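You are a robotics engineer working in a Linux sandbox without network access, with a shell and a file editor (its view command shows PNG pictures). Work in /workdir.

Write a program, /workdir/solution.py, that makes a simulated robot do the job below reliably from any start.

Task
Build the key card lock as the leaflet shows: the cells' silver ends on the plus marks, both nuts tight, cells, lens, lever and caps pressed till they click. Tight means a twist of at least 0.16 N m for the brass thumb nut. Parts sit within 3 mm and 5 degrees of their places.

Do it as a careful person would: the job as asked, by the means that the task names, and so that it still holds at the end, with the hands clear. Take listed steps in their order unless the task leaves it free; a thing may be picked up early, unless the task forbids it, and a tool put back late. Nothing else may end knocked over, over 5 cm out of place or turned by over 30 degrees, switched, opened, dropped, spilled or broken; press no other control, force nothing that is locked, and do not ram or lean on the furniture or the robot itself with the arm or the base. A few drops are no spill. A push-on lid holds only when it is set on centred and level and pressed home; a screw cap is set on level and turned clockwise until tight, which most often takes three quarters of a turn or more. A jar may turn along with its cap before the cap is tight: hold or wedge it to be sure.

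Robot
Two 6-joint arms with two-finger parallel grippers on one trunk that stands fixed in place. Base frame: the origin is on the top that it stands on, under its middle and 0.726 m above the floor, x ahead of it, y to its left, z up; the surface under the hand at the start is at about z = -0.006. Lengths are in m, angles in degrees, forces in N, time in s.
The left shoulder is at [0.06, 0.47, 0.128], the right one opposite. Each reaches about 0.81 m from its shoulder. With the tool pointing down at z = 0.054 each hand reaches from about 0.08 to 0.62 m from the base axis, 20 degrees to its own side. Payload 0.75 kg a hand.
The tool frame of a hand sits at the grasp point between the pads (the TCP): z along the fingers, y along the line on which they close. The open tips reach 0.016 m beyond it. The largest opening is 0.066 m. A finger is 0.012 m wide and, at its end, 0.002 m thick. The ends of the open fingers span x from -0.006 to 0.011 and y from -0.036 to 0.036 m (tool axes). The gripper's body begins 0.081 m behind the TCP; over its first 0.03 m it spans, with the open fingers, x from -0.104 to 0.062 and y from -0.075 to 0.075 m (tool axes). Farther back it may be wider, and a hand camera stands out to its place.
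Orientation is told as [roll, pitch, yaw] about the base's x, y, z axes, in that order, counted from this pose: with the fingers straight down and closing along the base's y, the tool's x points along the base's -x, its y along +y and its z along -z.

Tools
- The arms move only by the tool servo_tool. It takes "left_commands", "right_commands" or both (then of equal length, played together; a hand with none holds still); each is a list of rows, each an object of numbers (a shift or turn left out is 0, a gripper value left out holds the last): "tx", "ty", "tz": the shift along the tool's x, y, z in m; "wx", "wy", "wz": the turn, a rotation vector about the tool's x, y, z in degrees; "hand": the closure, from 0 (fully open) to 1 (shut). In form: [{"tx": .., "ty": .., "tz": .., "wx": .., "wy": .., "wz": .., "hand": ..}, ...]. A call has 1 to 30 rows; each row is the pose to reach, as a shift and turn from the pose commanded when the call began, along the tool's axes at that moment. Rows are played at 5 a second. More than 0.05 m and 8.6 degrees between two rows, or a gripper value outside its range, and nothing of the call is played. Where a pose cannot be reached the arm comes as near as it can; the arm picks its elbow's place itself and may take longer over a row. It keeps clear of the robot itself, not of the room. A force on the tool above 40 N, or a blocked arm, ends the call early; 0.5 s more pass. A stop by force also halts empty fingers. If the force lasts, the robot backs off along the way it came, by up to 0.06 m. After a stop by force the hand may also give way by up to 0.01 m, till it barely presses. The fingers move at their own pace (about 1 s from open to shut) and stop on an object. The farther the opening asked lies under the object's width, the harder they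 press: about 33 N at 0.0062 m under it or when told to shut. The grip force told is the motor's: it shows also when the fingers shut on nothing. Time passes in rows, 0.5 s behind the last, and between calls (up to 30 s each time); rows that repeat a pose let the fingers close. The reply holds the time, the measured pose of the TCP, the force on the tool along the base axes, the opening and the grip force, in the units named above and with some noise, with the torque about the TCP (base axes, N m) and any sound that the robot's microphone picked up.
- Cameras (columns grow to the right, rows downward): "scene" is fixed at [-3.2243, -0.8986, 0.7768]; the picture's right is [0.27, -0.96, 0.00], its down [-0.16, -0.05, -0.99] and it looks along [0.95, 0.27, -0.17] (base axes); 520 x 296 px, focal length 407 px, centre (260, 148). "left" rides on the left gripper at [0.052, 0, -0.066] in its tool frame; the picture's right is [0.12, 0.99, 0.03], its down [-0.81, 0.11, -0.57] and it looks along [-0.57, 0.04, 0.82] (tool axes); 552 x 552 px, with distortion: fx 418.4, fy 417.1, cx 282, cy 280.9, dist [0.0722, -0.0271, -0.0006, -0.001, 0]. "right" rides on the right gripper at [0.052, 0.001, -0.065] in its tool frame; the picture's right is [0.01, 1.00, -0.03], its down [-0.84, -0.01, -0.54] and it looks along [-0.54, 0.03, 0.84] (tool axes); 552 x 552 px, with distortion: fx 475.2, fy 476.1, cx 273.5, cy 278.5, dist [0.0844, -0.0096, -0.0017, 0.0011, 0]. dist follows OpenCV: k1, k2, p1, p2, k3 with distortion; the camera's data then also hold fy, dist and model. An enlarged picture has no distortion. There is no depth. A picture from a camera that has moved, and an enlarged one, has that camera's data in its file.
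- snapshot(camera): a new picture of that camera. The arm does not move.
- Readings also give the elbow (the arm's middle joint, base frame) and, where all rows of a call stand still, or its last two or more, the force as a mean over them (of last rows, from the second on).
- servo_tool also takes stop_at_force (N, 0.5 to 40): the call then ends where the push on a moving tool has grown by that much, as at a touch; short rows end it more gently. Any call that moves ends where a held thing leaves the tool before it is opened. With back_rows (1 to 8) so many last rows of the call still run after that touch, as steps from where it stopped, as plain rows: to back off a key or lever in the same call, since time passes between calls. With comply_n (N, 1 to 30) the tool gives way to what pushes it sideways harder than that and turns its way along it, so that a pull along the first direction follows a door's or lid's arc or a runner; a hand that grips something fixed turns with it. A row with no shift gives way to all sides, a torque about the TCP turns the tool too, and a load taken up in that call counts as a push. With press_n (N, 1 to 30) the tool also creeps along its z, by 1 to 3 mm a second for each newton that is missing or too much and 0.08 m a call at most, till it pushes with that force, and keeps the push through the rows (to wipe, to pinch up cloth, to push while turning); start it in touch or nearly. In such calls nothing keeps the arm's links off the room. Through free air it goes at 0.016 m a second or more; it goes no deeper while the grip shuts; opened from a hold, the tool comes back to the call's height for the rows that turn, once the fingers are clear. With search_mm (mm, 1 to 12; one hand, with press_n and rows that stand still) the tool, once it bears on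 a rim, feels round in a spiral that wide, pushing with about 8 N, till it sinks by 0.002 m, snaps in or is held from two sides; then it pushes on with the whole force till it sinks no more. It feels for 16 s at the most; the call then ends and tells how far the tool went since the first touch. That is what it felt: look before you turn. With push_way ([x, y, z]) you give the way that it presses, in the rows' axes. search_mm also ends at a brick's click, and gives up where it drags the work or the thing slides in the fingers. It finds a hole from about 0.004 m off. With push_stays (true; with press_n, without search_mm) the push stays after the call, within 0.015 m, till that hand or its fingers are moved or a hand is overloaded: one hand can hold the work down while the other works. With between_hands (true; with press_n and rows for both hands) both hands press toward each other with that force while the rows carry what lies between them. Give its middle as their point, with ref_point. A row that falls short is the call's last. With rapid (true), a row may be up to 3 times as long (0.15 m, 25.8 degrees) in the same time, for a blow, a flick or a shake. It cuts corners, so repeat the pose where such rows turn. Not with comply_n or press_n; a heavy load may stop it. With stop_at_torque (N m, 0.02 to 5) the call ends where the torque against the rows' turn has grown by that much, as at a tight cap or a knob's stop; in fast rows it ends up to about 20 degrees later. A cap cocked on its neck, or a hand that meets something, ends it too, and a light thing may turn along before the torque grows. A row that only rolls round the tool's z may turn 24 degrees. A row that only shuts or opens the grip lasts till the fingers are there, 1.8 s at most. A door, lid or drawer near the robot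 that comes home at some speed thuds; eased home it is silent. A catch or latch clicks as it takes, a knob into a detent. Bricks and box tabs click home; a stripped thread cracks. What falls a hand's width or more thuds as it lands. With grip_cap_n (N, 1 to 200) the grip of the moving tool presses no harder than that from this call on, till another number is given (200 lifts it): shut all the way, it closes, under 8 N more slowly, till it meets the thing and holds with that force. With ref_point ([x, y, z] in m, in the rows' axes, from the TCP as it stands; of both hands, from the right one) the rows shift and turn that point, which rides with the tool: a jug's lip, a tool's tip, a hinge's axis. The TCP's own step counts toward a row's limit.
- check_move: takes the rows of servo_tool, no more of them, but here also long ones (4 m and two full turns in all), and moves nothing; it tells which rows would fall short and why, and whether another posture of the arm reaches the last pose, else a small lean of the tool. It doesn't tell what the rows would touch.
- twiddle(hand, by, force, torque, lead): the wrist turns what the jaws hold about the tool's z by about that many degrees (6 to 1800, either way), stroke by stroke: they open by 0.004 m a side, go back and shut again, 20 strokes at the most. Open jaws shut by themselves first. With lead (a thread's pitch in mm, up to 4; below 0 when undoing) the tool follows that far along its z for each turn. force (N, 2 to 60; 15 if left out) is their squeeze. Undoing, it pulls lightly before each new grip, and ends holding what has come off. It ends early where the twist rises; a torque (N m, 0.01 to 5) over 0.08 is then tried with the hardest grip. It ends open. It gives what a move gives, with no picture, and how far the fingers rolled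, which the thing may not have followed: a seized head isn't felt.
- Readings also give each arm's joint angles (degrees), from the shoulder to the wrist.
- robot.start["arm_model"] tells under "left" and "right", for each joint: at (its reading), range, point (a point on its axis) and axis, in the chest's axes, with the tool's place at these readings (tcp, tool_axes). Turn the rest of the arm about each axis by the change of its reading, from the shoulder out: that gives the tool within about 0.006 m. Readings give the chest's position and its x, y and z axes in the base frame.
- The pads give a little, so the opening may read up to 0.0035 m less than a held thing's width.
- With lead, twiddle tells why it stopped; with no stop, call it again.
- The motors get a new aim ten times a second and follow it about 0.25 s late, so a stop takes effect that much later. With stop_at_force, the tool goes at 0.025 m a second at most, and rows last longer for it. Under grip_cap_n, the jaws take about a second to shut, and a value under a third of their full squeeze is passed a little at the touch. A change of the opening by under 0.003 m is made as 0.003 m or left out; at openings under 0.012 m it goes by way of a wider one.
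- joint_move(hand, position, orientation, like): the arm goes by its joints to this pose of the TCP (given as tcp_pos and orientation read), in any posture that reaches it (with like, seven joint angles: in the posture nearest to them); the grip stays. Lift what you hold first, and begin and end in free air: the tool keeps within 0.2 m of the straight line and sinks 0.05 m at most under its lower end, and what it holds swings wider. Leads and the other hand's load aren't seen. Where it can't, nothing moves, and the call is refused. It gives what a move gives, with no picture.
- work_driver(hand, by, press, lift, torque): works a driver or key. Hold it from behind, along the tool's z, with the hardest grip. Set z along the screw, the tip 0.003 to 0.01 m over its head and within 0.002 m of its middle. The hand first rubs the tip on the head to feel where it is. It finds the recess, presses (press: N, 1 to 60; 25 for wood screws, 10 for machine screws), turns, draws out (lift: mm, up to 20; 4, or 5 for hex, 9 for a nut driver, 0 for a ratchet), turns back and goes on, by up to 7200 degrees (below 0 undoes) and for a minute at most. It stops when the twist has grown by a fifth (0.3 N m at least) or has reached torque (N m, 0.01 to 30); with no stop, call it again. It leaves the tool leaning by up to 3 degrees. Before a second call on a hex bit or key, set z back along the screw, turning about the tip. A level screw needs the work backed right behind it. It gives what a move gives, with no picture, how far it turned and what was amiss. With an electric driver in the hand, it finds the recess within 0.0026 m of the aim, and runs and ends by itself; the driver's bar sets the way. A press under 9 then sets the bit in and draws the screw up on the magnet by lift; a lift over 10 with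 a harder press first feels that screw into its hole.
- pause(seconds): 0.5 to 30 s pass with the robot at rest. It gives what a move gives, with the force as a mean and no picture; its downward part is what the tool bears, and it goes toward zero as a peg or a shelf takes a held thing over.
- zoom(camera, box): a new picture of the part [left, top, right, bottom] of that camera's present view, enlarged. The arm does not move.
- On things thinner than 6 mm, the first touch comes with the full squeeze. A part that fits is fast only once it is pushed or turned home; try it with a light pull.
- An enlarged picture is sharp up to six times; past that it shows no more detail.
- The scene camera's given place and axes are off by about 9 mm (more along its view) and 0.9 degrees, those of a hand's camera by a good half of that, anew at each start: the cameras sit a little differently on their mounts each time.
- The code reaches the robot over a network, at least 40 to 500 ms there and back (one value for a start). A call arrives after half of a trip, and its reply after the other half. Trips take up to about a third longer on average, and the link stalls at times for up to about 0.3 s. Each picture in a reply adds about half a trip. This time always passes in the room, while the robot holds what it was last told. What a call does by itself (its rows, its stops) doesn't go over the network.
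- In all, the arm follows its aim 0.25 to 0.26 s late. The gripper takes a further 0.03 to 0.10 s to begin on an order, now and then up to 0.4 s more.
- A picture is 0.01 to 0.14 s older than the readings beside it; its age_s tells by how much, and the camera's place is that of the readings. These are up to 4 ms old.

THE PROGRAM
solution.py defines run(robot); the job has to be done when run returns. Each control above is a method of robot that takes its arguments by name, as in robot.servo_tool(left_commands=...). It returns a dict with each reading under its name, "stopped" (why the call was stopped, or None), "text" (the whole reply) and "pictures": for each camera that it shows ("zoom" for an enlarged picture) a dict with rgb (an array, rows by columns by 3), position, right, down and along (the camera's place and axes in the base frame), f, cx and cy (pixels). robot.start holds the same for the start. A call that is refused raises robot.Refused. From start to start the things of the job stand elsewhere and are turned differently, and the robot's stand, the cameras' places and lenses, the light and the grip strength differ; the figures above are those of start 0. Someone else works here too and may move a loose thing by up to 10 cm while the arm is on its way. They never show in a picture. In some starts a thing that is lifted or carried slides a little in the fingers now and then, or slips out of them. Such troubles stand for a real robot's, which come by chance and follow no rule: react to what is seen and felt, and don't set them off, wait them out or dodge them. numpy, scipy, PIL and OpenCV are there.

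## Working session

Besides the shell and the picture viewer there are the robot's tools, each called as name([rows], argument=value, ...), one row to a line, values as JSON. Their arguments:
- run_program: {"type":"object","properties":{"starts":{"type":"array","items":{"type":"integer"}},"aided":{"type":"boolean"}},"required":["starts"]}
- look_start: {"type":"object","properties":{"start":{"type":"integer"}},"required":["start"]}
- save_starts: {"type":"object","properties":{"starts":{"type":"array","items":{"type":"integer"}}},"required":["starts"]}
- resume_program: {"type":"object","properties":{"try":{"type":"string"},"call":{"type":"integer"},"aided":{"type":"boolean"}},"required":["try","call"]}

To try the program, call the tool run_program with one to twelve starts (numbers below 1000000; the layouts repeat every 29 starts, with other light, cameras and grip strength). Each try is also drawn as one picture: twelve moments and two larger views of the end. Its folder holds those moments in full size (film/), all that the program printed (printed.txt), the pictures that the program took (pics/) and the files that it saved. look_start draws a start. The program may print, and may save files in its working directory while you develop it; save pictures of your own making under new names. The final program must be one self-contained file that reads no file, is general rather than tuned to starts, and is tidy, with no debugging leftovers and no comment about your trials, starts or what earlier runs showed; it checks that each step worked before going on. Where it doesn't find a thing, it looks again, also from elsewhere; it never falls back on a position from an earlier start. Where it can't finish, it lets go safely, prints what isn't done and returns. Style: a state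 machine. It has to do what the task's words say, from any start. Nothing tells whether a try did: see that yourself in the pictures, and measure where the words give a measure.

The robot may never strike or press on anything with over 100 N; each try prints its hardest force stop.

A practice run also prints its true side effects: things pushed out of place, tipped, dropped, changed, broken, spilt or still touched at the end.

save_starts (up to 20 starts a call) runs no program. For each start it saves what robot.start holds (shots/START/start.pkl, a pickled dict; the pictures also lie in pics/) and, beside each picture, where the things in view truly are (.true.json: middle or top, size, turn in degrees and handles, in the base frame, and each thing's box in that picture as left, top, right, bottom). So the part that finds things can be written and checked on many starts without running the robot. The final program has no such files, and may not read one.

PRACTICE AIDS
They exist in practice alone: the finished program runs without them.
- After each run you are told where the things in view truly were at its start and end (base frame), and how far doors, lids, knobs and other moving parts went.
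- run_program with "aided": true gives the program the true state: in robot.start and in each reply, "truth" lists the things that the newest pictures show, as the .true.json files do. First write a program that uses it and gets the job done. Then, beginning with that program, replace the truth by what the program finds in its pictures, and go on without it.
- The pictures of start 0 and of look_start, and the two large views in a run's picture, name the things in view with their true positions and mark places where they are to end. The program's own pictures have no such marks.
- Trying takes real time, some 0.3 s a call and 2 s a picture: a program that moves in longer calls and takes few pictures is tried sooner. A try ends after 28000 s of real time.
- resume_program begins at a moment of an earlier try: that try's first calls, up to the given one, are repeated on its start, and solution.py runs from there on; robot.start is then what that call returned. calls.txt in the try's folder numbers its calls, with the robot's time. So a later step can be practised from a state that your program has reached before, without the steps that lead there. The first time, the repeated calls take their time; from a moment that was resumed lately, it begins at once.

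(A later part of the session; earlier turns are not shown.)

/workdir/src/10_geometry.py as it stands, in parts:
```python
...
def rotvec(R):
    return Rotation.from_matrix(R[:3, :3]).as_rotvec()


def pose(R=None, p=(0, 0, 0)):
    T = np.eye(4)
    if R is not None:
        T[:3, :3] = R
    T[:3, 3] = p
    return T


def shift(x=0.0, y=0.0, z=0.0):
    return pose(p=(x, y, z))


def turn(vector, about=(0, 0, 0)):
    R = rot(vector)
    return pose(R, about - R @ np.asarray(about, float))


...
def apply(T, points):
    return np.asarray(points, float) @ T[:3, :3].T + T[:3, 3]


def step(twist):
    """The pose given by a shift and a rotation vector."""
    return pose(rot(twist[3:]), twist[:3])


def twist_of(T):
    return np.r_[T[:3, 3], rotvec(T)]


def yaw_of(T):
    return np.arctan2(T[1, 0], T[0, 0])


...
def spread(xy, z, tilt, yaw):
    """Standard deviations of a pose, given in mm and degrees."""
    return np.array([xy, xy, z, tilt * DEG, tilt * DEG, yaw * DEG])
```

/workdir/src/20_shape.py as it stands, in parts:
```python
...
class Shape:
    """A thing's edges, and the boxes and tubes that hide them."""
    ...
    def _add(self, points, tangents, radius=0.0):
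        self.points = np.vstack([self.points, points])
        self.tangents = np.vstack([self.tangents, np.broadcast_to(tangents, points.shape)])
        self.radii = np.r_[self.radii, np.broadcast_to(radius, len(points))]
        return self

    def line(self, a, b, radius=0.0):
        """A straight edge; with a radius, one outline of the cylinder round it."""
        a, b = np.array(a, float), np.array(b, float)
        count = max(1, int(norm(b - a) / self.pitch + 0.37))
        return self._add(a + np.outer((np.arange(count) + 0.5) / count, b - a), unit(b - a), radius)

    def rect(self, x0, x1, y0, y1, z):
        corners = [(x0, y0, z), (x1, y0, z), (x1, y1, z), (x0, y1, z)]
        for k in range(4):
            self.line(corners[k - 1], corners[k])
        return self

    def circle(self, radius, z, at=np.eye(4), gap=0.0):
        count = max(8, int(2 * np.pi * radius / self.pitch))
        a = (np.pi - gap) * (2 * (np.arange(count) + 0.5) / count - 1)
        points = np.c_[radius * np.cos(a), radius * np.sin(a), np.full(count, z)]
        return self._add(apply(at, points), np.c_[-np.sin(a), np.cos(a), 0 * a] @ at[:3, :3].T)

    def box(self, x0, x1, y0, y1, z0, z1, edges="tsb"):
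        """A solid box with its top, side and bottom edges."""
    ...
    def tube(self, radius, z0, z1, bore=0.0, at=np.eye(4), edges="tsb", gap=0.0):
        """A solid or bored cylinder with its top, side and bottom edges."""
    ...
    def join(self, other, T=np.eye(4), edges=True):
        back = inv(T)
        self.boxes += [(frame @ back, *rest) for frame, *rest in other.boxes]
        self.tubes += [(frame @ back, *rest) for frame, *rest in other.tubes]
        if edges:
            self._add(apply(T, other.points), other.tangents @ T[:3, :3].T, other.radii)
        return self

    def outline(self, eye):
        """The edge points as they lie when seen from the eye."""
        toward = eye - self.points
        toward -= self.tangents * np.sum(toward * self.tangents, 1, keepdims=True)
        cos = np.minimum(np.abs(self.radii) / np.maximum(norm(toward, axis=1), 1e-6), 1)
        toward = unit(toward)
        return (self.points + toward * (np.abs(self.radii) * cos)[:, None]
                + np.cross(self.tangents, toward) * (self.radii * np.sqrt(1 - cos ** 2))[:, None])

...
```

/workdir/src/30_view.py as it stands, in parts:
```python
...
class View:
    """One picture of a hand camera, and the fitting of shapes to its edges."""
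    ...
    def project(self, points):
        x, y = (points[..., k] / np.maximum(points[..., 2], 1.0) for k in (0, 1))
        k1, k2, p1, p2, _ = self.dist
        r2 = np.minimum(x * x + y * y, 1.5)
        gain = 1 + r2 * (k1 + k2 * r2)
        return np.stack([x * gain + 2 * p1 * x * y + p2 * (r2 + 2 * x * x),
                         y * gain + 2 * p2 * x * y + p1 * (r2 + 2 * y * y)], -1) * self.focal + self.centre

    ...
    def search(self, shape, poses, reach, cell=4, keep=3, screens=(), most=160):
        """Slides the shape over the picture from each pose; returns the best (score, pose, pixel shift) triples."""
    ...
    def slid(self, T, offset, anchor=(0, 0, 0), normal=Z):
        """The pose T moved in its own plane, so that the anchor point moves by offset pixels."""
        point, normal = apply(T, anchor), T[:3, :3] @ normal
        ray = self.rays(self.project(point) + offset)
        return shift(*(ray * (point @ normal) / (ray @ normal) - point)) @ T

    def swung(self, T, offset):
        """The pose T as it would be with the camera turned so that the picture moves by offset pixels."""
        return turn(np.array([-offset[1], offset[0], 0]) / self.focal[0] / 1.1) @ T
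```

View /workdir/view/a.png

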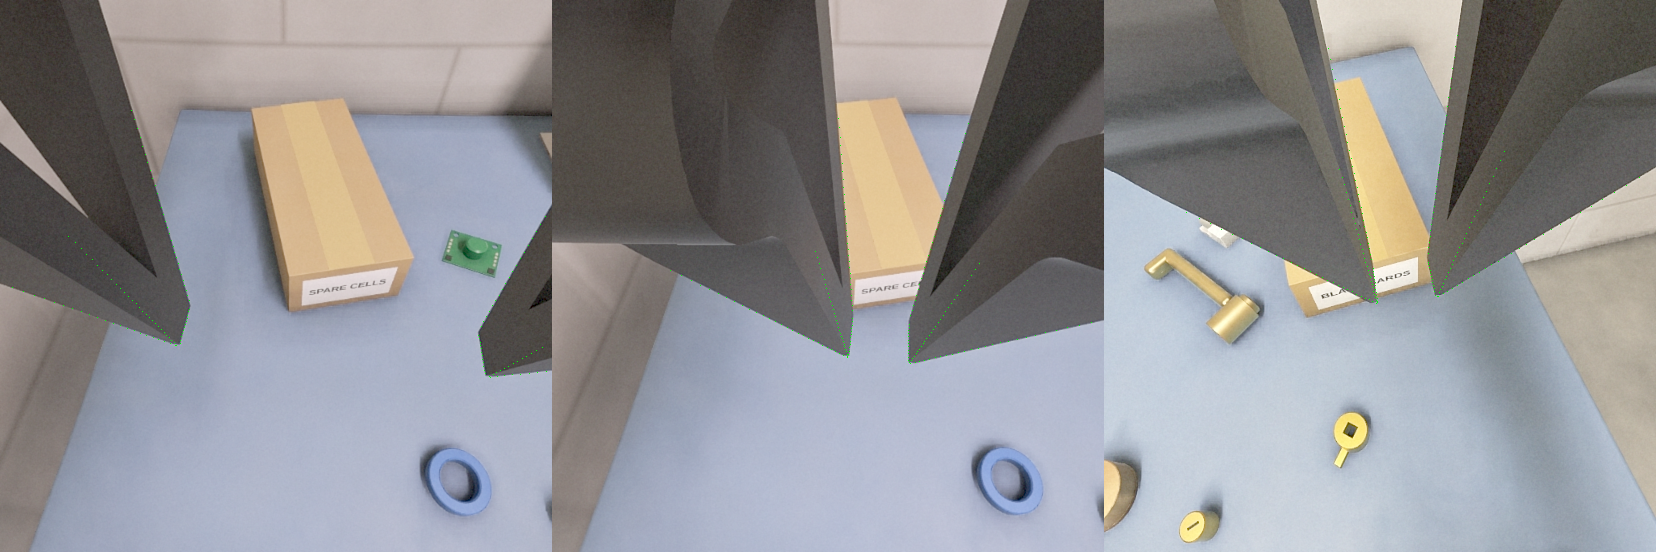

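```bash
cd /workdir && python3 - <<'E'
import pickle
p=pickle.load(open('/tmp/obs2.pkl','rb'))[0]
print(', '.join(f'{k}={v/.96:.1f}' for k,v in p.items()))
E
python3 - <<'E'
s=open('/workdir/src/20_shape.py').read()
s=s.replace('''    def outline(self, eye):''','''    def scaled(self, k):
        other = Shape(self.pitch)._add(self.points * k, self.tangents, self.radii * k)
        other.boxes, other.tubes = ([(pose(frame[:3, :3], frame[:3, 3] * k), *(size * k for size in sizes))
                                     for frame, *sizes in solids] for solids in (self.boxes, self.tubes))
        return other

    def outline(self, eye):''')
open('/workdir/src/20_shape.py','w').write(s)
E
cat > src/40_lock.py <<'E'
# ---------------------------------------------------------------- the kit
# The lock's frame lies on the middle of its plate: x runs from the cells to the lever, z is up.

TABLE_Z = -32.5
STUD_X, HUB_X, KEY_X, MOTOR_X, BOARD_X = 163.5, 83.05, 123.3, 40.8, -1.45
BAYS = [(x, y) for x in (-120.2, -61.8) for y in (16.15, -16.15)]


def bay_shape():
    """The print on the floor of a cell's bay; its plus mark is at +x."""
    s = Shape(2.0)
    for k in (-1, 1):
        s.line((-22.4, 5 * k, 2.3), (19.5, 5 * k, 2.3)).line((19.5, 5 * k, 2.3), (19.5, 2 * k, 2.3))
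        s.line((19.5, 2 * k, 2.3), (22.3, 2 * k, 2.3))
        for j in (-1, 1):
            corner = (13.8 + 0.7 * j, 0.7 * k, 2.3)
            s.line(corner, (13.8 + 3.8 * j, 0.7 * k, 2.3)).line(corner, (13.8 + 0.7 * j, 3.8 * k, 2.3))
    for x, half in ((-22.4, 5), (8.2, 5), (22.3, 2)):
        s.line((x, -half, 2.3), (x, half, 2.3))
    return s


def body_shape():
    """The block with the bare lock plate on it."""
    s = Shape(3.0).box(-197.2, 197.2, -47.9, 47.9, TABLE_Z, -3.5).box(-173.1, 173.1, -26, 26, -3.5, 0, "t")
    s.box(-149.3, -32.7, -26.3, 26.3, 0, 2.3, "")
    for x0, x1 in ((-149.3, -146.7), (-93.6, -88.4), (-35.3, -32.7)):
        s.box(x0, x1, -26.3, 26.3, 0, 12.6, "t")
    for x in (-149.3, -32.7):
        s.line((x, -26, 0), (x, 26, 0))
    for (x, y), dx, dy in itertools.product(BAYS, (-18.1, 18.1), (-8.9, 8.9)):
        s.box(x + dx - 2.9, x + dx + 2.9, y + dy - 1.2, y + dy + 1.2, 2.3, 8.8, "ts")
    s.pitch = 2.0
    for k in (-1, 1):
        s.tube(6, 0, 23.6, at=shift(k * STUD_X)).tube(3, 23.6, 38.6, at=shift(k * STUD_X), edges="ts")
        s.circle(4.9, -1.9, shift(k * 189.3))
        peg = shift(BOARD_X + k * 19.1, 17.1)
        s.tube(4.2, 0, 3.7, at=peg).tube(2, 3.7, 9.3, at=peg, edges="ts")
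    s.box(BOARD_X - 20, BOARD_X + 20, -21.15, -15.2, 0, 3.7)
    x0, x1, y = MOTOR_X - 13.15, MOTOR_X + 13.15, 24.3
    for inset, z in ((0, 0), (0, 6), (1.45, 6), (2.65, 4.75), (2.65, 0)):
        s.rect(x0 + inset, x1 - inset, inset - y, y - inset, z)
        if inset and z:
            for wall in ((x0, x0 + inset, -y, y), (x1 - inset, x1, -y, y), (x0, x1, -y, inset - y), (x0, x1, y - inset, y)):
                s.box(*wall, 0, z, "")
    for x, radius, bore, top, gap in ((HUB_X, 18.1, 13, 5.9, 0.3), (KEY_X, 12, 9, 7.8, 0)):
        at = shift(x)
        s.tube(radius, 0, top, bore + 1, at, gap=gap).tube(radius, 0, top - 1, bore, at, "")
        s.circle(bore + 1, top, at, gap).circle(bore, top - 1, at, gap).circle(bore, 0, at, gap)
    return s


E
cat > src/50_arm.py <<'E'
# ---------------------------------------------------------------- arms

DOWN = np.diag([-1.0, 1.0, -1.0])
UPPER_ARM, FOREARM, HAND = np.array([59.55, 0.0, 300.0]), 300.0, 199.74
FLANGE = np.array([[0.0, 0.0, 1.0], [0.0, 1.0, 0.0], [-1.0, 0.0, 0.0]])
JOINT_RANGE = np.array([[-172, -100, 6, -170, 8, -171], [172, 68, 174, 170, 123, 171]]) * DEG
WIDEST = 66.0
TIP = np.array([3.9, 0.0, 14.5])


def finger_shape(gap):
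    """The outlines of both fingers in the tool's frame."""
    s = Shape()
    for k in (-1, 1):
        y = k * gap / 2
        s.line((-0.5, y, 14.45), (8.3, y, 14.45)).line((-1.85, y + 0.1 * k, 13.45), (-15.8, y + 3.95 * k, -27.55))
        s.line((9.5, y, 13.45), (14.4, y + 15.5 * k, -15.55))
    return s


def finger_hull(gap, side):
    """The corners of one finger in the tool's frame."""
    corners = np.array([(-1.5, 0, 14.5), (9.4, 0, 14.5), (-22, 5.5, -46), (13, 5.5, -46), (19.5, 33, -46), (-22, 33, -46)])
    return (corners + (0, gap / 2, 0)) * (1, side, 1)


def tool_pose(point, yaw, pitch=0.0, roll=0.0):
    return pose(rot(Z * yaw) @ rot(Y * pitch) @ rot(X * roll) @ DOWN, point)


class Arm:
    """One arm: its kinematics, what it was found to be off by, and motion against its joints' friction."""

    def __init__(self, robot, name):
        self.robot, self.name = robot, name
        self.side = 1 if name == "left" else -1
        start = robot.start
        self.shoulder = 1e3 * np.add(start["arm_model"][name]["point"][1], (0, 0, start["chest position"][2]))
        self.errors = np.zeros(17)
        self.given_mount = np.eye(4)
        self.take(start)
        self.command = self.chain(self.q)[0]
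        self.in_step = False
        picture = start["pictures"][name]
        axes = Rotation.from_matrix(np.transpose([picture[k] for k in ("right", "down", "along")])).as_matrix()
        self.given_mount = inv(self.command) @ pose(axes, 1e3 * np.array(picture["position"]))

    # Kinematics.

    def chain(self, q):
        """The tool's pose and the joints' axes and places, by the arm's drawing."""
        R, point, axes, points = np.eye(3), self.shoulder, [], []
        links = ((Z, 0 * X), (Y, UPPER_ARM), (Y, FOREARM * X), (X, 0 * X), (Y, 0 * X), (X, HAND * X))
        for angle, (axis, link) in zip(q - (0, 0, np.pi / 2, 0, 0, 0), links):
            axes.append(R @ axis)
            points.append(point)
            R = R @ rot(axis * angle)
            point = point + R @ link
        return pose(R @ FLANGE, point), np.array(axes), np.array(points)

    def solve(self, T):
        """The joint angles for a pose by the arm's drawing, or None beyond its reach."""
        wrist = T[:3, 3] - HAND * T[:3, 2] - self.shoulder
        far, upper = norm(wrist), norm(UPPER_ARM)
        if not 60 < far < upper + FOREARM:
            return None
        crank = np.arctan2(UPPER_ARM[0], UPPER_ARM[2])
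        q0 = np.arctan2(wrist[1], wrist[0])
        q1 = (np.arctan2(norm(wrist[:2]), wrist[2]) - crank
              - np.arccos((upper ** 2 + far ** 2 - FOREARM ** 2) / (2 * upper * far)))
        q2 = np.pi + crank - np.arccos((upper ** 2 + FOREARM ** 2 - far ** 2) / (2 * upper * FOREARM))
        M = (rot(Z * q0) @ rot(Y * (q1 + q2 - np.pi / 2))).T @ T[:3, :3] @ FLANGE.T
        return np.array([q0, q1, q2, np.arctan2(M[1, 0], -M[2, 0]), np.arccos(np.clip(M[0, 0], -1, 1)),
                         np.arctan2(M[0, 1], M[0, 2])])

    def loads(self, q):
        """The torque of the arm's weight on each joint, in N m."""
        T, axes, points = self.chain(q)
        masses = ((2, 0.8, 0.3 * points[1] + 0.7 * points[2]), (3, 0.7, (points[2] + points[3]) / 2),
                  (6, 0.9, points[3] + T[:3, :3] @ (-10, 0, 90)))
        torque = np.zeros(6)
        for joints, mass, centre in masses:
            lever = (centre - points)[:joints]
            torque[:joints] += 9.81e-3 * mass * (lever[:, 0] * axes[:joints, 1] - lever[:, 1] * axes[:joints, 0])
        return torque

    def deflection(self, q):
        """What the true joint angles exceed their readings by."""
        return DEG * (self.errors[:6] + np.r_[0, 0, 0, self.errors[15:], 0] * self.loads(q))

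    def true_pose(self, q):
        return shift(*self.errors[12:15]) @ self.chain(q + self.deflection(q))[0]

    def joints_for(self, T):
        """The readings at which the tool truly has this pose, or None where it cannot."""
        q = self.solve(shift(*-self.errors[12:15]) @ T)
        if q is None:
            return None
        q = q - self.deflection(q - DEG * self.errors[:6])
        return q if np.all((JOINT_RANGE[0] < q) & (q < JOINT_RANGE[1])) else None

    @property
    def mount(self):
        return self.given_mount @ step(self.errors[6:12] * spread(1, 1, 1, 1))

    @property
    def tool(self):
        return self.true_pose(self.q)

    @property
    def camera(self):
        return self.tool @ self.mount

    # Readings and commands.

    def take(self, reply):
        """Notes a reply's readings; the joint angles and the tool's pose are blended, as each is rounded."""
        self.reply = reply
        self.gap = 1e3 * reply[f"{self.name}_finger_gap"]
        self.force = np.array(reply[f"{self.name}_ft_force"])
        q = np.delete(reply[f"{self.name}_joint angles"], 2) * DEG * (-self.side, 1, 1, -self.side, 1, -self.side)
        T, axes, points = self.chain(q)
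        R = Rotation.from_euler("xyz", reply[f"{self.name}_orientation"], degrees=True).as_matrix() @ DOWN
        J = np.c_[np.cross(axes, T[:3, 3] - points) / 0.2, axes / (0.05 * DEG)].T
        miss = np.r_[(1e3 * np.array(reply[f"{self.name}_tcp_pos"]) - T[:3, 3]) / 0.2,
                     rotvec(R @ T[:3, :3].T) / (0.05 * DEG)]
        self.q = q + np.linalg.solve(J.T @ J + np.eye(6) / (0.04 * DEG) ** 2, J.T @ miss)
        return reply

    def rows(self, poses, gap=None):
        rows = []
        for T in poses:
            twist = twist_of(inv(self.command) @ T) / spread(1e3, 1e3, 1, 1)
            rows.append(dict(zip(("tx", "ty", "tz", "wx", "wy", "wz"), twist.tolist())))
            if gap is not None:
                rows[-1]["hand"] = float(np.clip(1 - gap / WIDEST, 0, 1))
        return {f"{self.name}_commands": rows}

    def play(self, poses, gap=None, **options):
        """Plays commanded poses; tells whether all of them ran."""
        reply = self.take(self.robot.servo_tool(**self.rows(poses, gap), **options))
        ran = not reply["stopped"] and "out of reach" not in reply["text"]
        self.command = poses[-1] if ran else self.chain(self.q)[0]
        self.in_step &= ran
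        return ran

    def swing(self, q):
        """Goes by the joints to these commanded angles, which also makes the commanded pose known."""
        T = self.chain(q)[0]
        like = np.insert(q / DEG * (-self.side, 1, 1, -self.side, 1, -self.side), 2, 0)
        angles = Rotation.from_matrix(T[:3, :3] @ DOWN).as_euler("xyz", degrees=True)
        reply = self.take(self.robot.joint_move(hand=self.name, position=(T[:3, 3] / 1e3).tolist(),
                                                orientation=angles.tolist(), like=like.tolist()))
        self.in_step = not reply["stopped"]
        self.command = T if self.in_step else self.chain(self.q)[0]
        return self.in_step

    def look(self):
        """A new picture, with the fingers masked and the camera's true pose attached."""
        view = View(self.robot.snapshot(camera=self.name)["pictures"][self.name])
        view.q, view.gap = self.q, self.gap
        self.register(view)
        return view

    def register(self, view, margin=5):
        view.camera = self.true_pose(view.q) @ self.mount
        view.blocked[:] = 0
        view._responses.clear()
        for side in (-1, 1):
            hull = finger_hull(view.gap, side)
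            points = apply(inv(self.mount), np.linspace(hull[[0, 1, 1, 0]], hull[2:], 8).reshape(-1, 3))
            outline = cv2.convexHull(np.clip(view.project(points), -5e3, 5e3).astype(np.int32))
            cv2.fillConvexPoly(view.blocked, outline, 1)
            cv2.polylines(view.blocked, [outline], True, 1, 2 * margin)


E
cat > solution.py <<'E'
exec(open('/workdir/dev/lib.py').read())
def run(robot):
    t0=time.time(); rng=np.random.default_rng(int(robot.start['left_tcp_pos'][0]*1e4))
    A=[Arm(robot,h) for h in('left','right')]; S=body_shape()
    for x,y in BAYS: S.join(bay_shape(),shift(x,y))
    for a in A: a.swing(a.solve(tool_pose((230,a.side*450,250),0)))
    log=[]; a=A[int(rng.integers(2))]
    a.swing(a.solve(tool_pose((240,a.side*30,280),0,30*DEG))); v=a.look(); a.register(v,25)
    c=v.search(S,[inv(v.camera)@pose(rot(Z*y*DEG),(270,0,28)) for y in range(-120,-59,3)],200,8,4,most=400)
    f=max((v.fit(S,v.slid(T,o),spread(20,20,5,5),16) for _,T,o in c),key=lambda f:f.score); B=v.camera@f.T; B=pose(rot(Z*yaw_of(B)),[*B[:2,3],28]); print(a.name,f.score,B[:3,3])
    q0=a.solve(tool_pose(apply(B,(-60*a.side,0,75)),0)); a.swing(q0); v=a.look(); a.register(v,25)
    c=v.search(S,[shift(0,0,z)@turn(Z*y*DEG)@inv(v.camera)@B for y in (-6,-3,0,3,6) for z in (-16,-8,0,8,16)],120,8,4,most=400)
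    f=max((v.fit(S,v.swung(T,o),spread(20,20,5,5),16) for _,T,o in c),key=lambda f:f.score); B=v.camera@f.T; print(f.score)
    def go(tag,qs,see=True):
        a.play([a.chain(q)[0] for q in qs]); M=None
        if see: v=a.look(); a.register(v,25); M=v.fit(S,inv(v.camera)@B,spread(5,5,2,2),10).T
        log.append(dict(tag=tag,qs=qs,q=a.q,M=M,r={k:v for k,v in a.reply.items() if k.startswith(a.name)}))
    back=np.array([1,-3,-1.8,1.5,1.5,2])*DEG
    for i in range(12):
        q=q0+rng.uniform(-.3,.3,6)*DEG; go('B1',[q+back,q+back,q])
    for i in range(12):
        q=q0+rng.uniform(-.3,.3,6)*DEG; go('B2',[q+1.5*back,q+1.5*back,q+.35*back,q+.15*back,q])
    for i in range(12):
        q=q0+rng.uniform(-.3,.3,6)*DEG; go('D',[q+back*k*np.array([1,.7,.8,1,1,1]) for k in (1,-1,.8,-.6,.45,-.3,.15,0)])
    lo=np.array([-.22,.1,-.05,-.15,-.3,-.3])*DEG; hi=np.array([.22,2.4,.85,.15,.15,.3])*DEG
    for i in range(24):
        t=a.q+rng.uniform(-.35,.35,6)*DEG; q=t-np.where(t>a.q,lo,hi)
        if i<12: go('A',[q])
        else: go('K',[q+np.sign(t-a.q)*np.array([.25,.3,.3,.4,.4,.4])*DEG,q])
        log[-1]['t']=t
    pickle.dump((log,B,a.mount,a.name),open('log.pkl','wb')); print(time.time()-t0)
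E
```

```text
bx=197.2, by=47.9, bz=-3.6, bb=-32.5, px=173.1, py=26.0, sx=163.5, sr=6.0, sh=23.6, tr=3.0, th=38.5, cx=189.4, cr=4.9, ch=-1.9, h0=-149.3, h1=-32.7, hy=26.3, hz=2.3, hw=2.6, hh=12.7, dx0=-142.6, dx1=-100.7, dx2=-97.9, dw=-112.0, dp=-106.4, pitch=58.4, dy=16.1, dh=5.0, dn=2.0, pl=3.8, pw=0.7, g0=-20.6, g1=17.7, gy=17.1, gr=4.2, gh=3.7, pr=2.0, ph=9.3, r0=-21.5, r1=18.6, ry0=-21.1, ry1=-15.2, m0=27.7, m1=54.0, my=24.3, mh=6.0, mw=1.4, mi=2.7, mc=1.3, ux=83.0, ur=18.1, ub=13.0, ut=14.0, uh=5.9, uc=1.0, kx=123.3, kr=12.0, kb=9.0, kt=10.0, kh=7.8, c0=-138.4, c1=-102.1, cl=2.9, ci=7.7, co=10.1, cz=8.7
```

run_program(starts=[0,15,23])

```text
start 0: the program crashed; ended at 4 s after 2 calls; force stops 0; side effects: none; picture: runs/009_start0/film.png
truly, at the start (base frame, m): lock motor middle [0.414, 0.246, 0.002], turned 148.0 degrees; spring ring middle [0.463, 0.242, -0.001], turned -95.0 degrees; lock cover middle [0.403, 0.037, 0.01], turned -109.0 degrees; orange lock cell middle [0.485, 0.451, 0.0], turned -90.0 degrees; orange lock cell middle [0.289, 0.31, 0.0], turned 93.0 degrees; door lever middle [0.388, -0.19, 0.004], turned 177.0 degrees; card lock leaflet middle [0.6, 0.074, 0.122], turned -100.0 degrees
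truly, at the end (base frame, m): lock motor middle [0.414, 0.246, 0.002], turned 148.0 degrees; spring ring middle [0.463, 0.242, -0.001], turned -95.0 degrees; lock cover middle [0.403, 0.037, 0.01], turned -109.0 degrees; orange lock cell middle [0.485, 0.451, 0.0], turned -90.0 degrees; orange lock cell middle [0.289, 0.31, 0.0], turned 93.0 degrees; orange lock cell middle [0.331, -0.395, 0.0], turned 26.0 degrees; reader lens middle [0.471, -0.304, 0.0], turned -5.0 degrees; carton of blank cards middle [0.496, -0.49, 0.023], turned -115.0 degrees; carton of spare cells middle [0.539, 0.577, 0.022], turned -117.0 degrees
Traceback (most recent call last):
  File "solution.py", line 8, in run
    a.swing(a.solve(tool_pose((240,a.side*30,280),0,30*DEG))); v=a.look(); a.register(v,25)
    ~~~~~~~^^^^^^^^^^^^^^^^^^^^^^^^^^^^^^^^^^^^^^^^^^^^^^^^^^
  File "/workdir/src/50_arm.py", line 149, in swing
    T = self.chain(q)[0]
        ~~~~~~~~~~^^^
  File "/workdir/src/50_arm.py", line 54, in chain
    for angle, (axis, link) in zip(q - (0, 0, np.pi / 2, 0, 0, 0), links):
                                   ~~^~~~~~~~~~~~~~~~~~~~~~~~~~~~
TypeError: unsupported operand type(s) for -: 'NoneType' and 'tuple'

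start 15: the program crashed; ended at 4 s after 2 calls; force stops 0; side effects: none; picture: runs/009_start15/film.png
truly, at the start (base frame, m): circuit board middle [0.514, 0.337, 0.006], turned -139.0 degrees; lock cover middle [0.424, 0.116, 0.016], turned 87.0 degrees; reader lens middle [0.359, 0.42, 0.005], turned 49.0 degrees; door lever middle [0.409, -0.168, 0.018], turned -180.0 degrees; card lock leaflet middle [0.607, 0.051, 0.127], turned -88.0 degrees; carton of spare cells middle [0.497, 0.589, 0.03], turned -104.0 degrees
truly, at the end (base frame, m): circuit board middle [0.514, 0.337, 0.006], turned -139.0 degrees; lock motor middle [0.546, -0.281, 0.008], turned 17.0 degrees; spring ring middle [0.228, -0.416, 0.004], turned -130.0 degrees; lock cover middle [0.424, 0.116, 0.016], turned 87.0 degrees; orange lock cell middle [0.257, -0.288, 0.005], turned 109.0 degrees; reader lens middle [0.359, 0.42, 0.005], turned 49.0 degrees; door lever middle [0.409, -0.168, 0.018], turned -180.0 degrees; carton of blank cards middle [0.446, -0.478, 0.026], turned -83.0 degrees; wooden spindle holder middle [0.331, -0.216, 0.009], turned -81.0 degrees; carton of spare cells middle [0.497, 0.589, 0.03], turned -104.0 degrees
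Traceback (most recent call last):
  File "solution.py", line 8, in run
    a.swing(a.solve(tool_pose((240,a.side*30,280),0,30*DEG))); v=a.look(); a.register(v,25)
    ~~~~~~~^^^^^^^^^^^^^^^^^^^^^^^^^^^^^^^^^^^^^^^^^^^^^^^^^^
  File "/workdir/src/50_arm.py", line 149, in swing
    T = self.chain(q)[0]
        ~~~~~~~~~~^^^
  File "/workdir/src/50_arm.py", line 54, in chain
    for angle, (axis, link) in zip(q - (0, 0, np.pi / 2, 0, 0, 0), links):
                                   ~~^~~~~~~~~~~~~~~~~~~~~~~~~~~~
TypeError: unsupported operand type(s) for -: 'NoneType' and 'tuple'

start 23: the program crashed; ended at 5 s after 2 calls; force stops 0; side effects: none; picture: runs/009_start23/film.png
truly, at the start (base frame, m): lock motor middle [0.514, -0.3, 0.007], turned -111.0 degrees; lock cover middle [0.394, 0.027, 0.015], turned -91.0 degrees; orange lock cell middle [0.579, 0.306, 0.005], turned -2.0 degrees; orange lock cell middle [0.37, 0.23, 0.005], turned 21.0 degrees; brass thumb nut middle [0.389, -0.208, 0.005], turned -26.0 degrees; door lever middle [0.392, -0.287, 0.009], turned -176.0 degrees; card lock leaflet middle [0.586, -0.039, 0.135], turned -91.0 degrees
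truly, at the end (base frame, m): lock motor middle [0.514, -0.3, 0.007], turned -111.0 degrees; spring ring middle [0.207, -0.441, 0.004], turned -11.0 degrees; key cylinder middle [0.412, -0.36, 0.009], turned 98.0 degrees; lock cover middle [0.394, 0.027, 0.015], turned -91.0 degrees; orange lock cell middle [0.579, 0.306, 0.005], turned -2.0 degrees; orange lock cell middle [0.37, 0.23, 0.005], turned 21.0 degrees; door lever middle [0.392, -0.287, 0.009], turned -176.0 degrees; carton of blank cards middle [0.487, -0.479, 0.03], turned -46.0 degrees; carton of spare cells middle [0.552, 0.592, 0.03], turned -95.0 degrees
Traceback (most recent call last):
  File "solution.py", line 8, in run
    a.swing(a.solve(tool_pose((240,a.side*30,280),0,30*DEG))); v=a.look(); a.register(v,25)
    ~~~~~~~^^^^^^^^^^^^^^^^^^^^^^^^^^^^^^^^^^^^^^^^^^^^^^^^^^
  File "/workdir/src/50_arm.py", line 149, in swing
    T = self.chain(q)[0]
        ~~~~~~~~~~^^^
  File "/workdir/src/50_arm.py", line 54, in chain
    for angle, (axis, link) in zip(q - (0, 0, np.pi / 2, 0, 0, 0), links):
                                   ~~^~~~~~~~~~~~~~~~~~~~~~~~~~~~
TypeError: unsupported operand type(s) for -: 'NoneType' and 'tuple'
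```

```bash
cd /workdir; ls; wc -l src/* dev/*; cat src/00_head.py src/10_geometry.py src/20_shape.py
```

```text
dev
pics
runs
shots
solution.py
src
start0
view
      9 src/00_head.py
     70 src/10_geometry.py
    123 src/20_shape.py
    165 src/30_view.py
     52 src/40_lock.py
    176 src/50_arm.py
      0 dev/__pycache__
     20 dev/crops.py
     42 dev/errmodel.py
     48 dev/errmodel2.py
     32 dev/explib.py
     46 dev/fit_fing.py
     53 dev/fit_lock.py
     21 dev/fit_lock2.py
     47 dev/kin.py
     54 dev/lib.py
     13 dev/overview.py
      9 dev/sheet.py
      9 dev/things.py
     13 dev/tile.py
   1002 total
"""Builds the key card lock. Lengths are in mm and angles in radians, except at the robot's interface."""
import itertools
from dataclasses import dataclass, field

import cv2
import numpy as np
from scipy.optimize import least_squares, linear_sum_assignment
from scipy.spatial.transform import Rotation

# ---------------------------------------------------------------- geometry

DEG = np.pi / 180
X, Y, Z = np.eye(3)
norm = np.linalg.norm


def unit(v):
    return v / np.maximum(norm(v, axis=-1, keepdims=True), 1e-12)


def wrap(angle, period=2 * np.pi):
    return (angle + period / 2) % period - period / 2


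def rot(vector):
    return cv2.Rodrigues(np.asarray(vector, float))[0]


def rotvec(R):
    return Rotation.from_matrix(R[:3, :3]).as_rotvec()


def pose(R=None, p=(0, 0, 0)):
    T = np.eye(4)
    if R is not None:
        T[:3, :3] = R
    T[:3, 3] = p
    return T


def shift(x=0.0, y=0.0, z=0.0):
    return pose(p=(x, y, z))


def turn(vector, about=(0, 0, 0)):
    R = rot(vector)
    return pose(R, about - R @ np.asarray(about, float))


def inv(T):
    return pose(T[:3, :3].T, -T[:3, :3].T @ T[:3, 3])


def apply(T, points):
    return np.asarray(points, float) @ T[:3, :3].T + T[:3, 3]


def step(twist):
    """The pose given by a shift and a rotation vector."""
    return pose(rot(twist[3:]), twist[:3])


def twist_of(T):
    return np.r_[T[:3, 3], rotvec(T)]


def yaw_of(T):
    return np.arctan2(T[1, 0], T[0, 0])


def tilt_of(T):
    return np.arccos(np.clip(T[2, 2], -1, 1))


def spread(xy, z, tilt, yaw):
    """Standard deviations of a pose, given in mm and degrees."""
    return np.array([xy, xy, z, tilt * DEG, tilt * DEG, yaw * DEG])


# ---------------------------------------------------------------- shapes

ALONG_X = pose(rot(Y * np.pi / 2))
ALONG_Y = pose(rot(-X * np.pi / 2))


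class Shape:
    """A thing's edges, and the boxes and tubes that hide them."""

    def __init__(self, pitch=1.5):
        self.pitch = pitch
        self.points = np.zeros((0, 3))
        self.tangents = np.zeros((0, 3))
        self.radii = np.zeros(0)
        self.boxes = []
        self.tubes = []

    def _add(self, points, tangents, radius=0.0):
        self.points = np.vstack([self.points, points])
        self.tangents = np.vstack([self.tangents, np.broadcast_to(tangents, points.shape)])
        self.radii = np.r_[self.radii, np.broadcast_to(radius, len(points))]
        return self

    def line(self, a, b, radius=0.0):
        """A straight edge; with a radius, one outline of the cylinder round it."""
        a, b = np.array(a, float), np.array(b, float)
        count = max(1, int(norm(b - a) / self.pitch + 0.37))
        return self._add(a + np.outer((np.arange(count) + 0.5) / count, b - a), unit(b - a), radius)

    def rect(self, x0, x1, y0, y1, z):
        corners = [(x0, y0, z), (x1, y0, z), (x1, y1, z), (x0, y1, z)]
        for k in range(4):
            self.line(corners[k - 1], corners[k])
        return self

    def circle(self, radius, z, at=np.eye(4), gap=0.0):
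        count = max(8, int(2 * np.pi * radius / self.pitch))
        a = (np.pi - gap) * (2 * (np.arange(count) + 0.5) / count - 1)
        points = np.c_[radius * np.cos(a), radius * np.sin(a), np.full(count, z)]
        return self._add(apply(at, points), np.c_[-np.sin(a), np.cos(a), 0 * a] @ at[:3, :3].T)

    def box(self, x0, x1, y0, y1, z0, z1, edges="tsb"):
        """A solid box with its top, side and bottom edges."""
        self.boxes.append((np.eye(4), np.array([x0, y0, z0]), np.array([x1, y1, z1])))
        if "t" in edges:
            self.rect(x0, x1, y0, y1, z1)
        if "b" in edges:
            self.rect(x0, x1, y0, y1, z0)
        if "s" in edges:
            for x, y in itertools.product((x0, x1), (y0, y1)):
                self.line((x, y, z0), (x, y, z1))
        return self

    def tube(self, radius, z0, z1, bore=0.0, at=np.eye(4), edges="tsb", gap=0.0):
        """A solid or bored cylinder with its top, side and bottom edges."""
        self.tubes.append((inv(at), radius, bore, z0, z1))
        if "t" in edges:
            self.circle(radius, z1, at, gap)
        if "b" in edges:
            self.circle(radius, z0, at, gap)
        if "s" in edges:
            for side in (-1, 1):
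                self.line(apply(at, (0, 0, z0)), apply(at, (0, 0, z1)), side * radius)
        return self

    def join(self, other, T=np.eye(4), edges=True):
        back = inv(T)
        self.boxes += [(frame @ back, *rest) for frame, *rest in other.boxes]
        self.tubes += [(frame @ back, *rest) for frame, *rest in other.tubes]
        if edges:
            self._add(apply(T, other.points), other.tangents @ T[:3, :3].T, other.radii)
        return self

    def scaled(self, k):
        other = Shape(self.pitch)._add(self.points * k, self.tangents, self.radii * k)
        other.boxes, other.tubes = ([(pose(frame[:3, :3], frame[:3, 3] * k), *(size * k for size in sizes))
                                     for frame, *sizes in solids] for solids in (self.boxes, self.tubes))
        return other

    def outline(self, eye):
        """The edge points as they lie when seen from the eye."""
        toward = eye - self.points
        toward -= self.tangents * np.sum(toward * self.tangents, 1, keepdims=True)
        cos = np.minimum(np.abs(self.radii) / np.maximum(norm(toward, axis=1), 1e-6), 1)
        toward = unit(toward)
        return (self.points + toward * (np.abs(self.radii) * cos)[:, None]
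                + np.cross(self.tangents, toward) * (self.radii * np.sqrt(1 - cos ** 2))[:, None])

    def hides(self, points, eye, grow=-0.15):
        """Which points have one of the solids between them and the eye."""
        hidden = np.zeros(len(points), bool)
        for frame, low, high in self.boxes:
            p = apply(frame, points)
            d = apply(frame, eye) - p + 1e-9
            a, b = (low - grow - p) / d, (high + grow - p) / d
            hidden |= np.maximum(np.minimum(a, b).max(1), 0) < np.minimum(np.maximum(a, b).min(1), 1)
        for frame, radius, bore, z0, z1 in self.tubes:
            p = apply(frame, points)
            d = apply(frame, eye) - p + 1e-9
            a, b = (z0 - grow - p[:, 2]) / d[:, 2], (z1 + grow - p[:, 2]) / d[:, 2]
            t0, t1 = np.maximum(np.minimum(a, b), 0), np.minimum(np.maximum(a, b), 1)
            p, d = p[:, :2], d[:, :2]
            nearest = np.clip(-np.sum(p * d, 1) / np.sum(d * d, 1), t0, t1)
            r0, r1, least = (norm(p + d * t[:, None], axis=1) for t in (t0, t1, nearest))
            hidden |= (t0 < t1) & (least < radius + grow) & (np.maximum(r0, r1) > bore - grow)
        return hidden

    def distance(self, points):
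        """How far each point is from the nearest solid."""
        least = np.full(len(points), 1e4)
        for frame, low, high in self.boxes:
            p = apply(frame, points)
            out = np.maximum(low - p, p - high)
            least = np.minimum(least, norm(np.maximum(out, 0), axis=1) + np.minimum(out.max(1), 0))
        for frame, radius, bore, z0, z1 in self.tubes:
            p = apply(frame, points)
            r = norm(p[:, :2], axis=1)
            out = np.c_[np.maximum(r - radius, bore - r) if bore else r - radius,
                        np.maximum(z0 - p[:, 2], p[:, 2] - z1)]
            least = np.minimum(least, norm(np.maximum(out, 0), axis=1) + np.minimum(out.max(1), 0))
        return least

wc: dev/__pycache__: Is a directory
```

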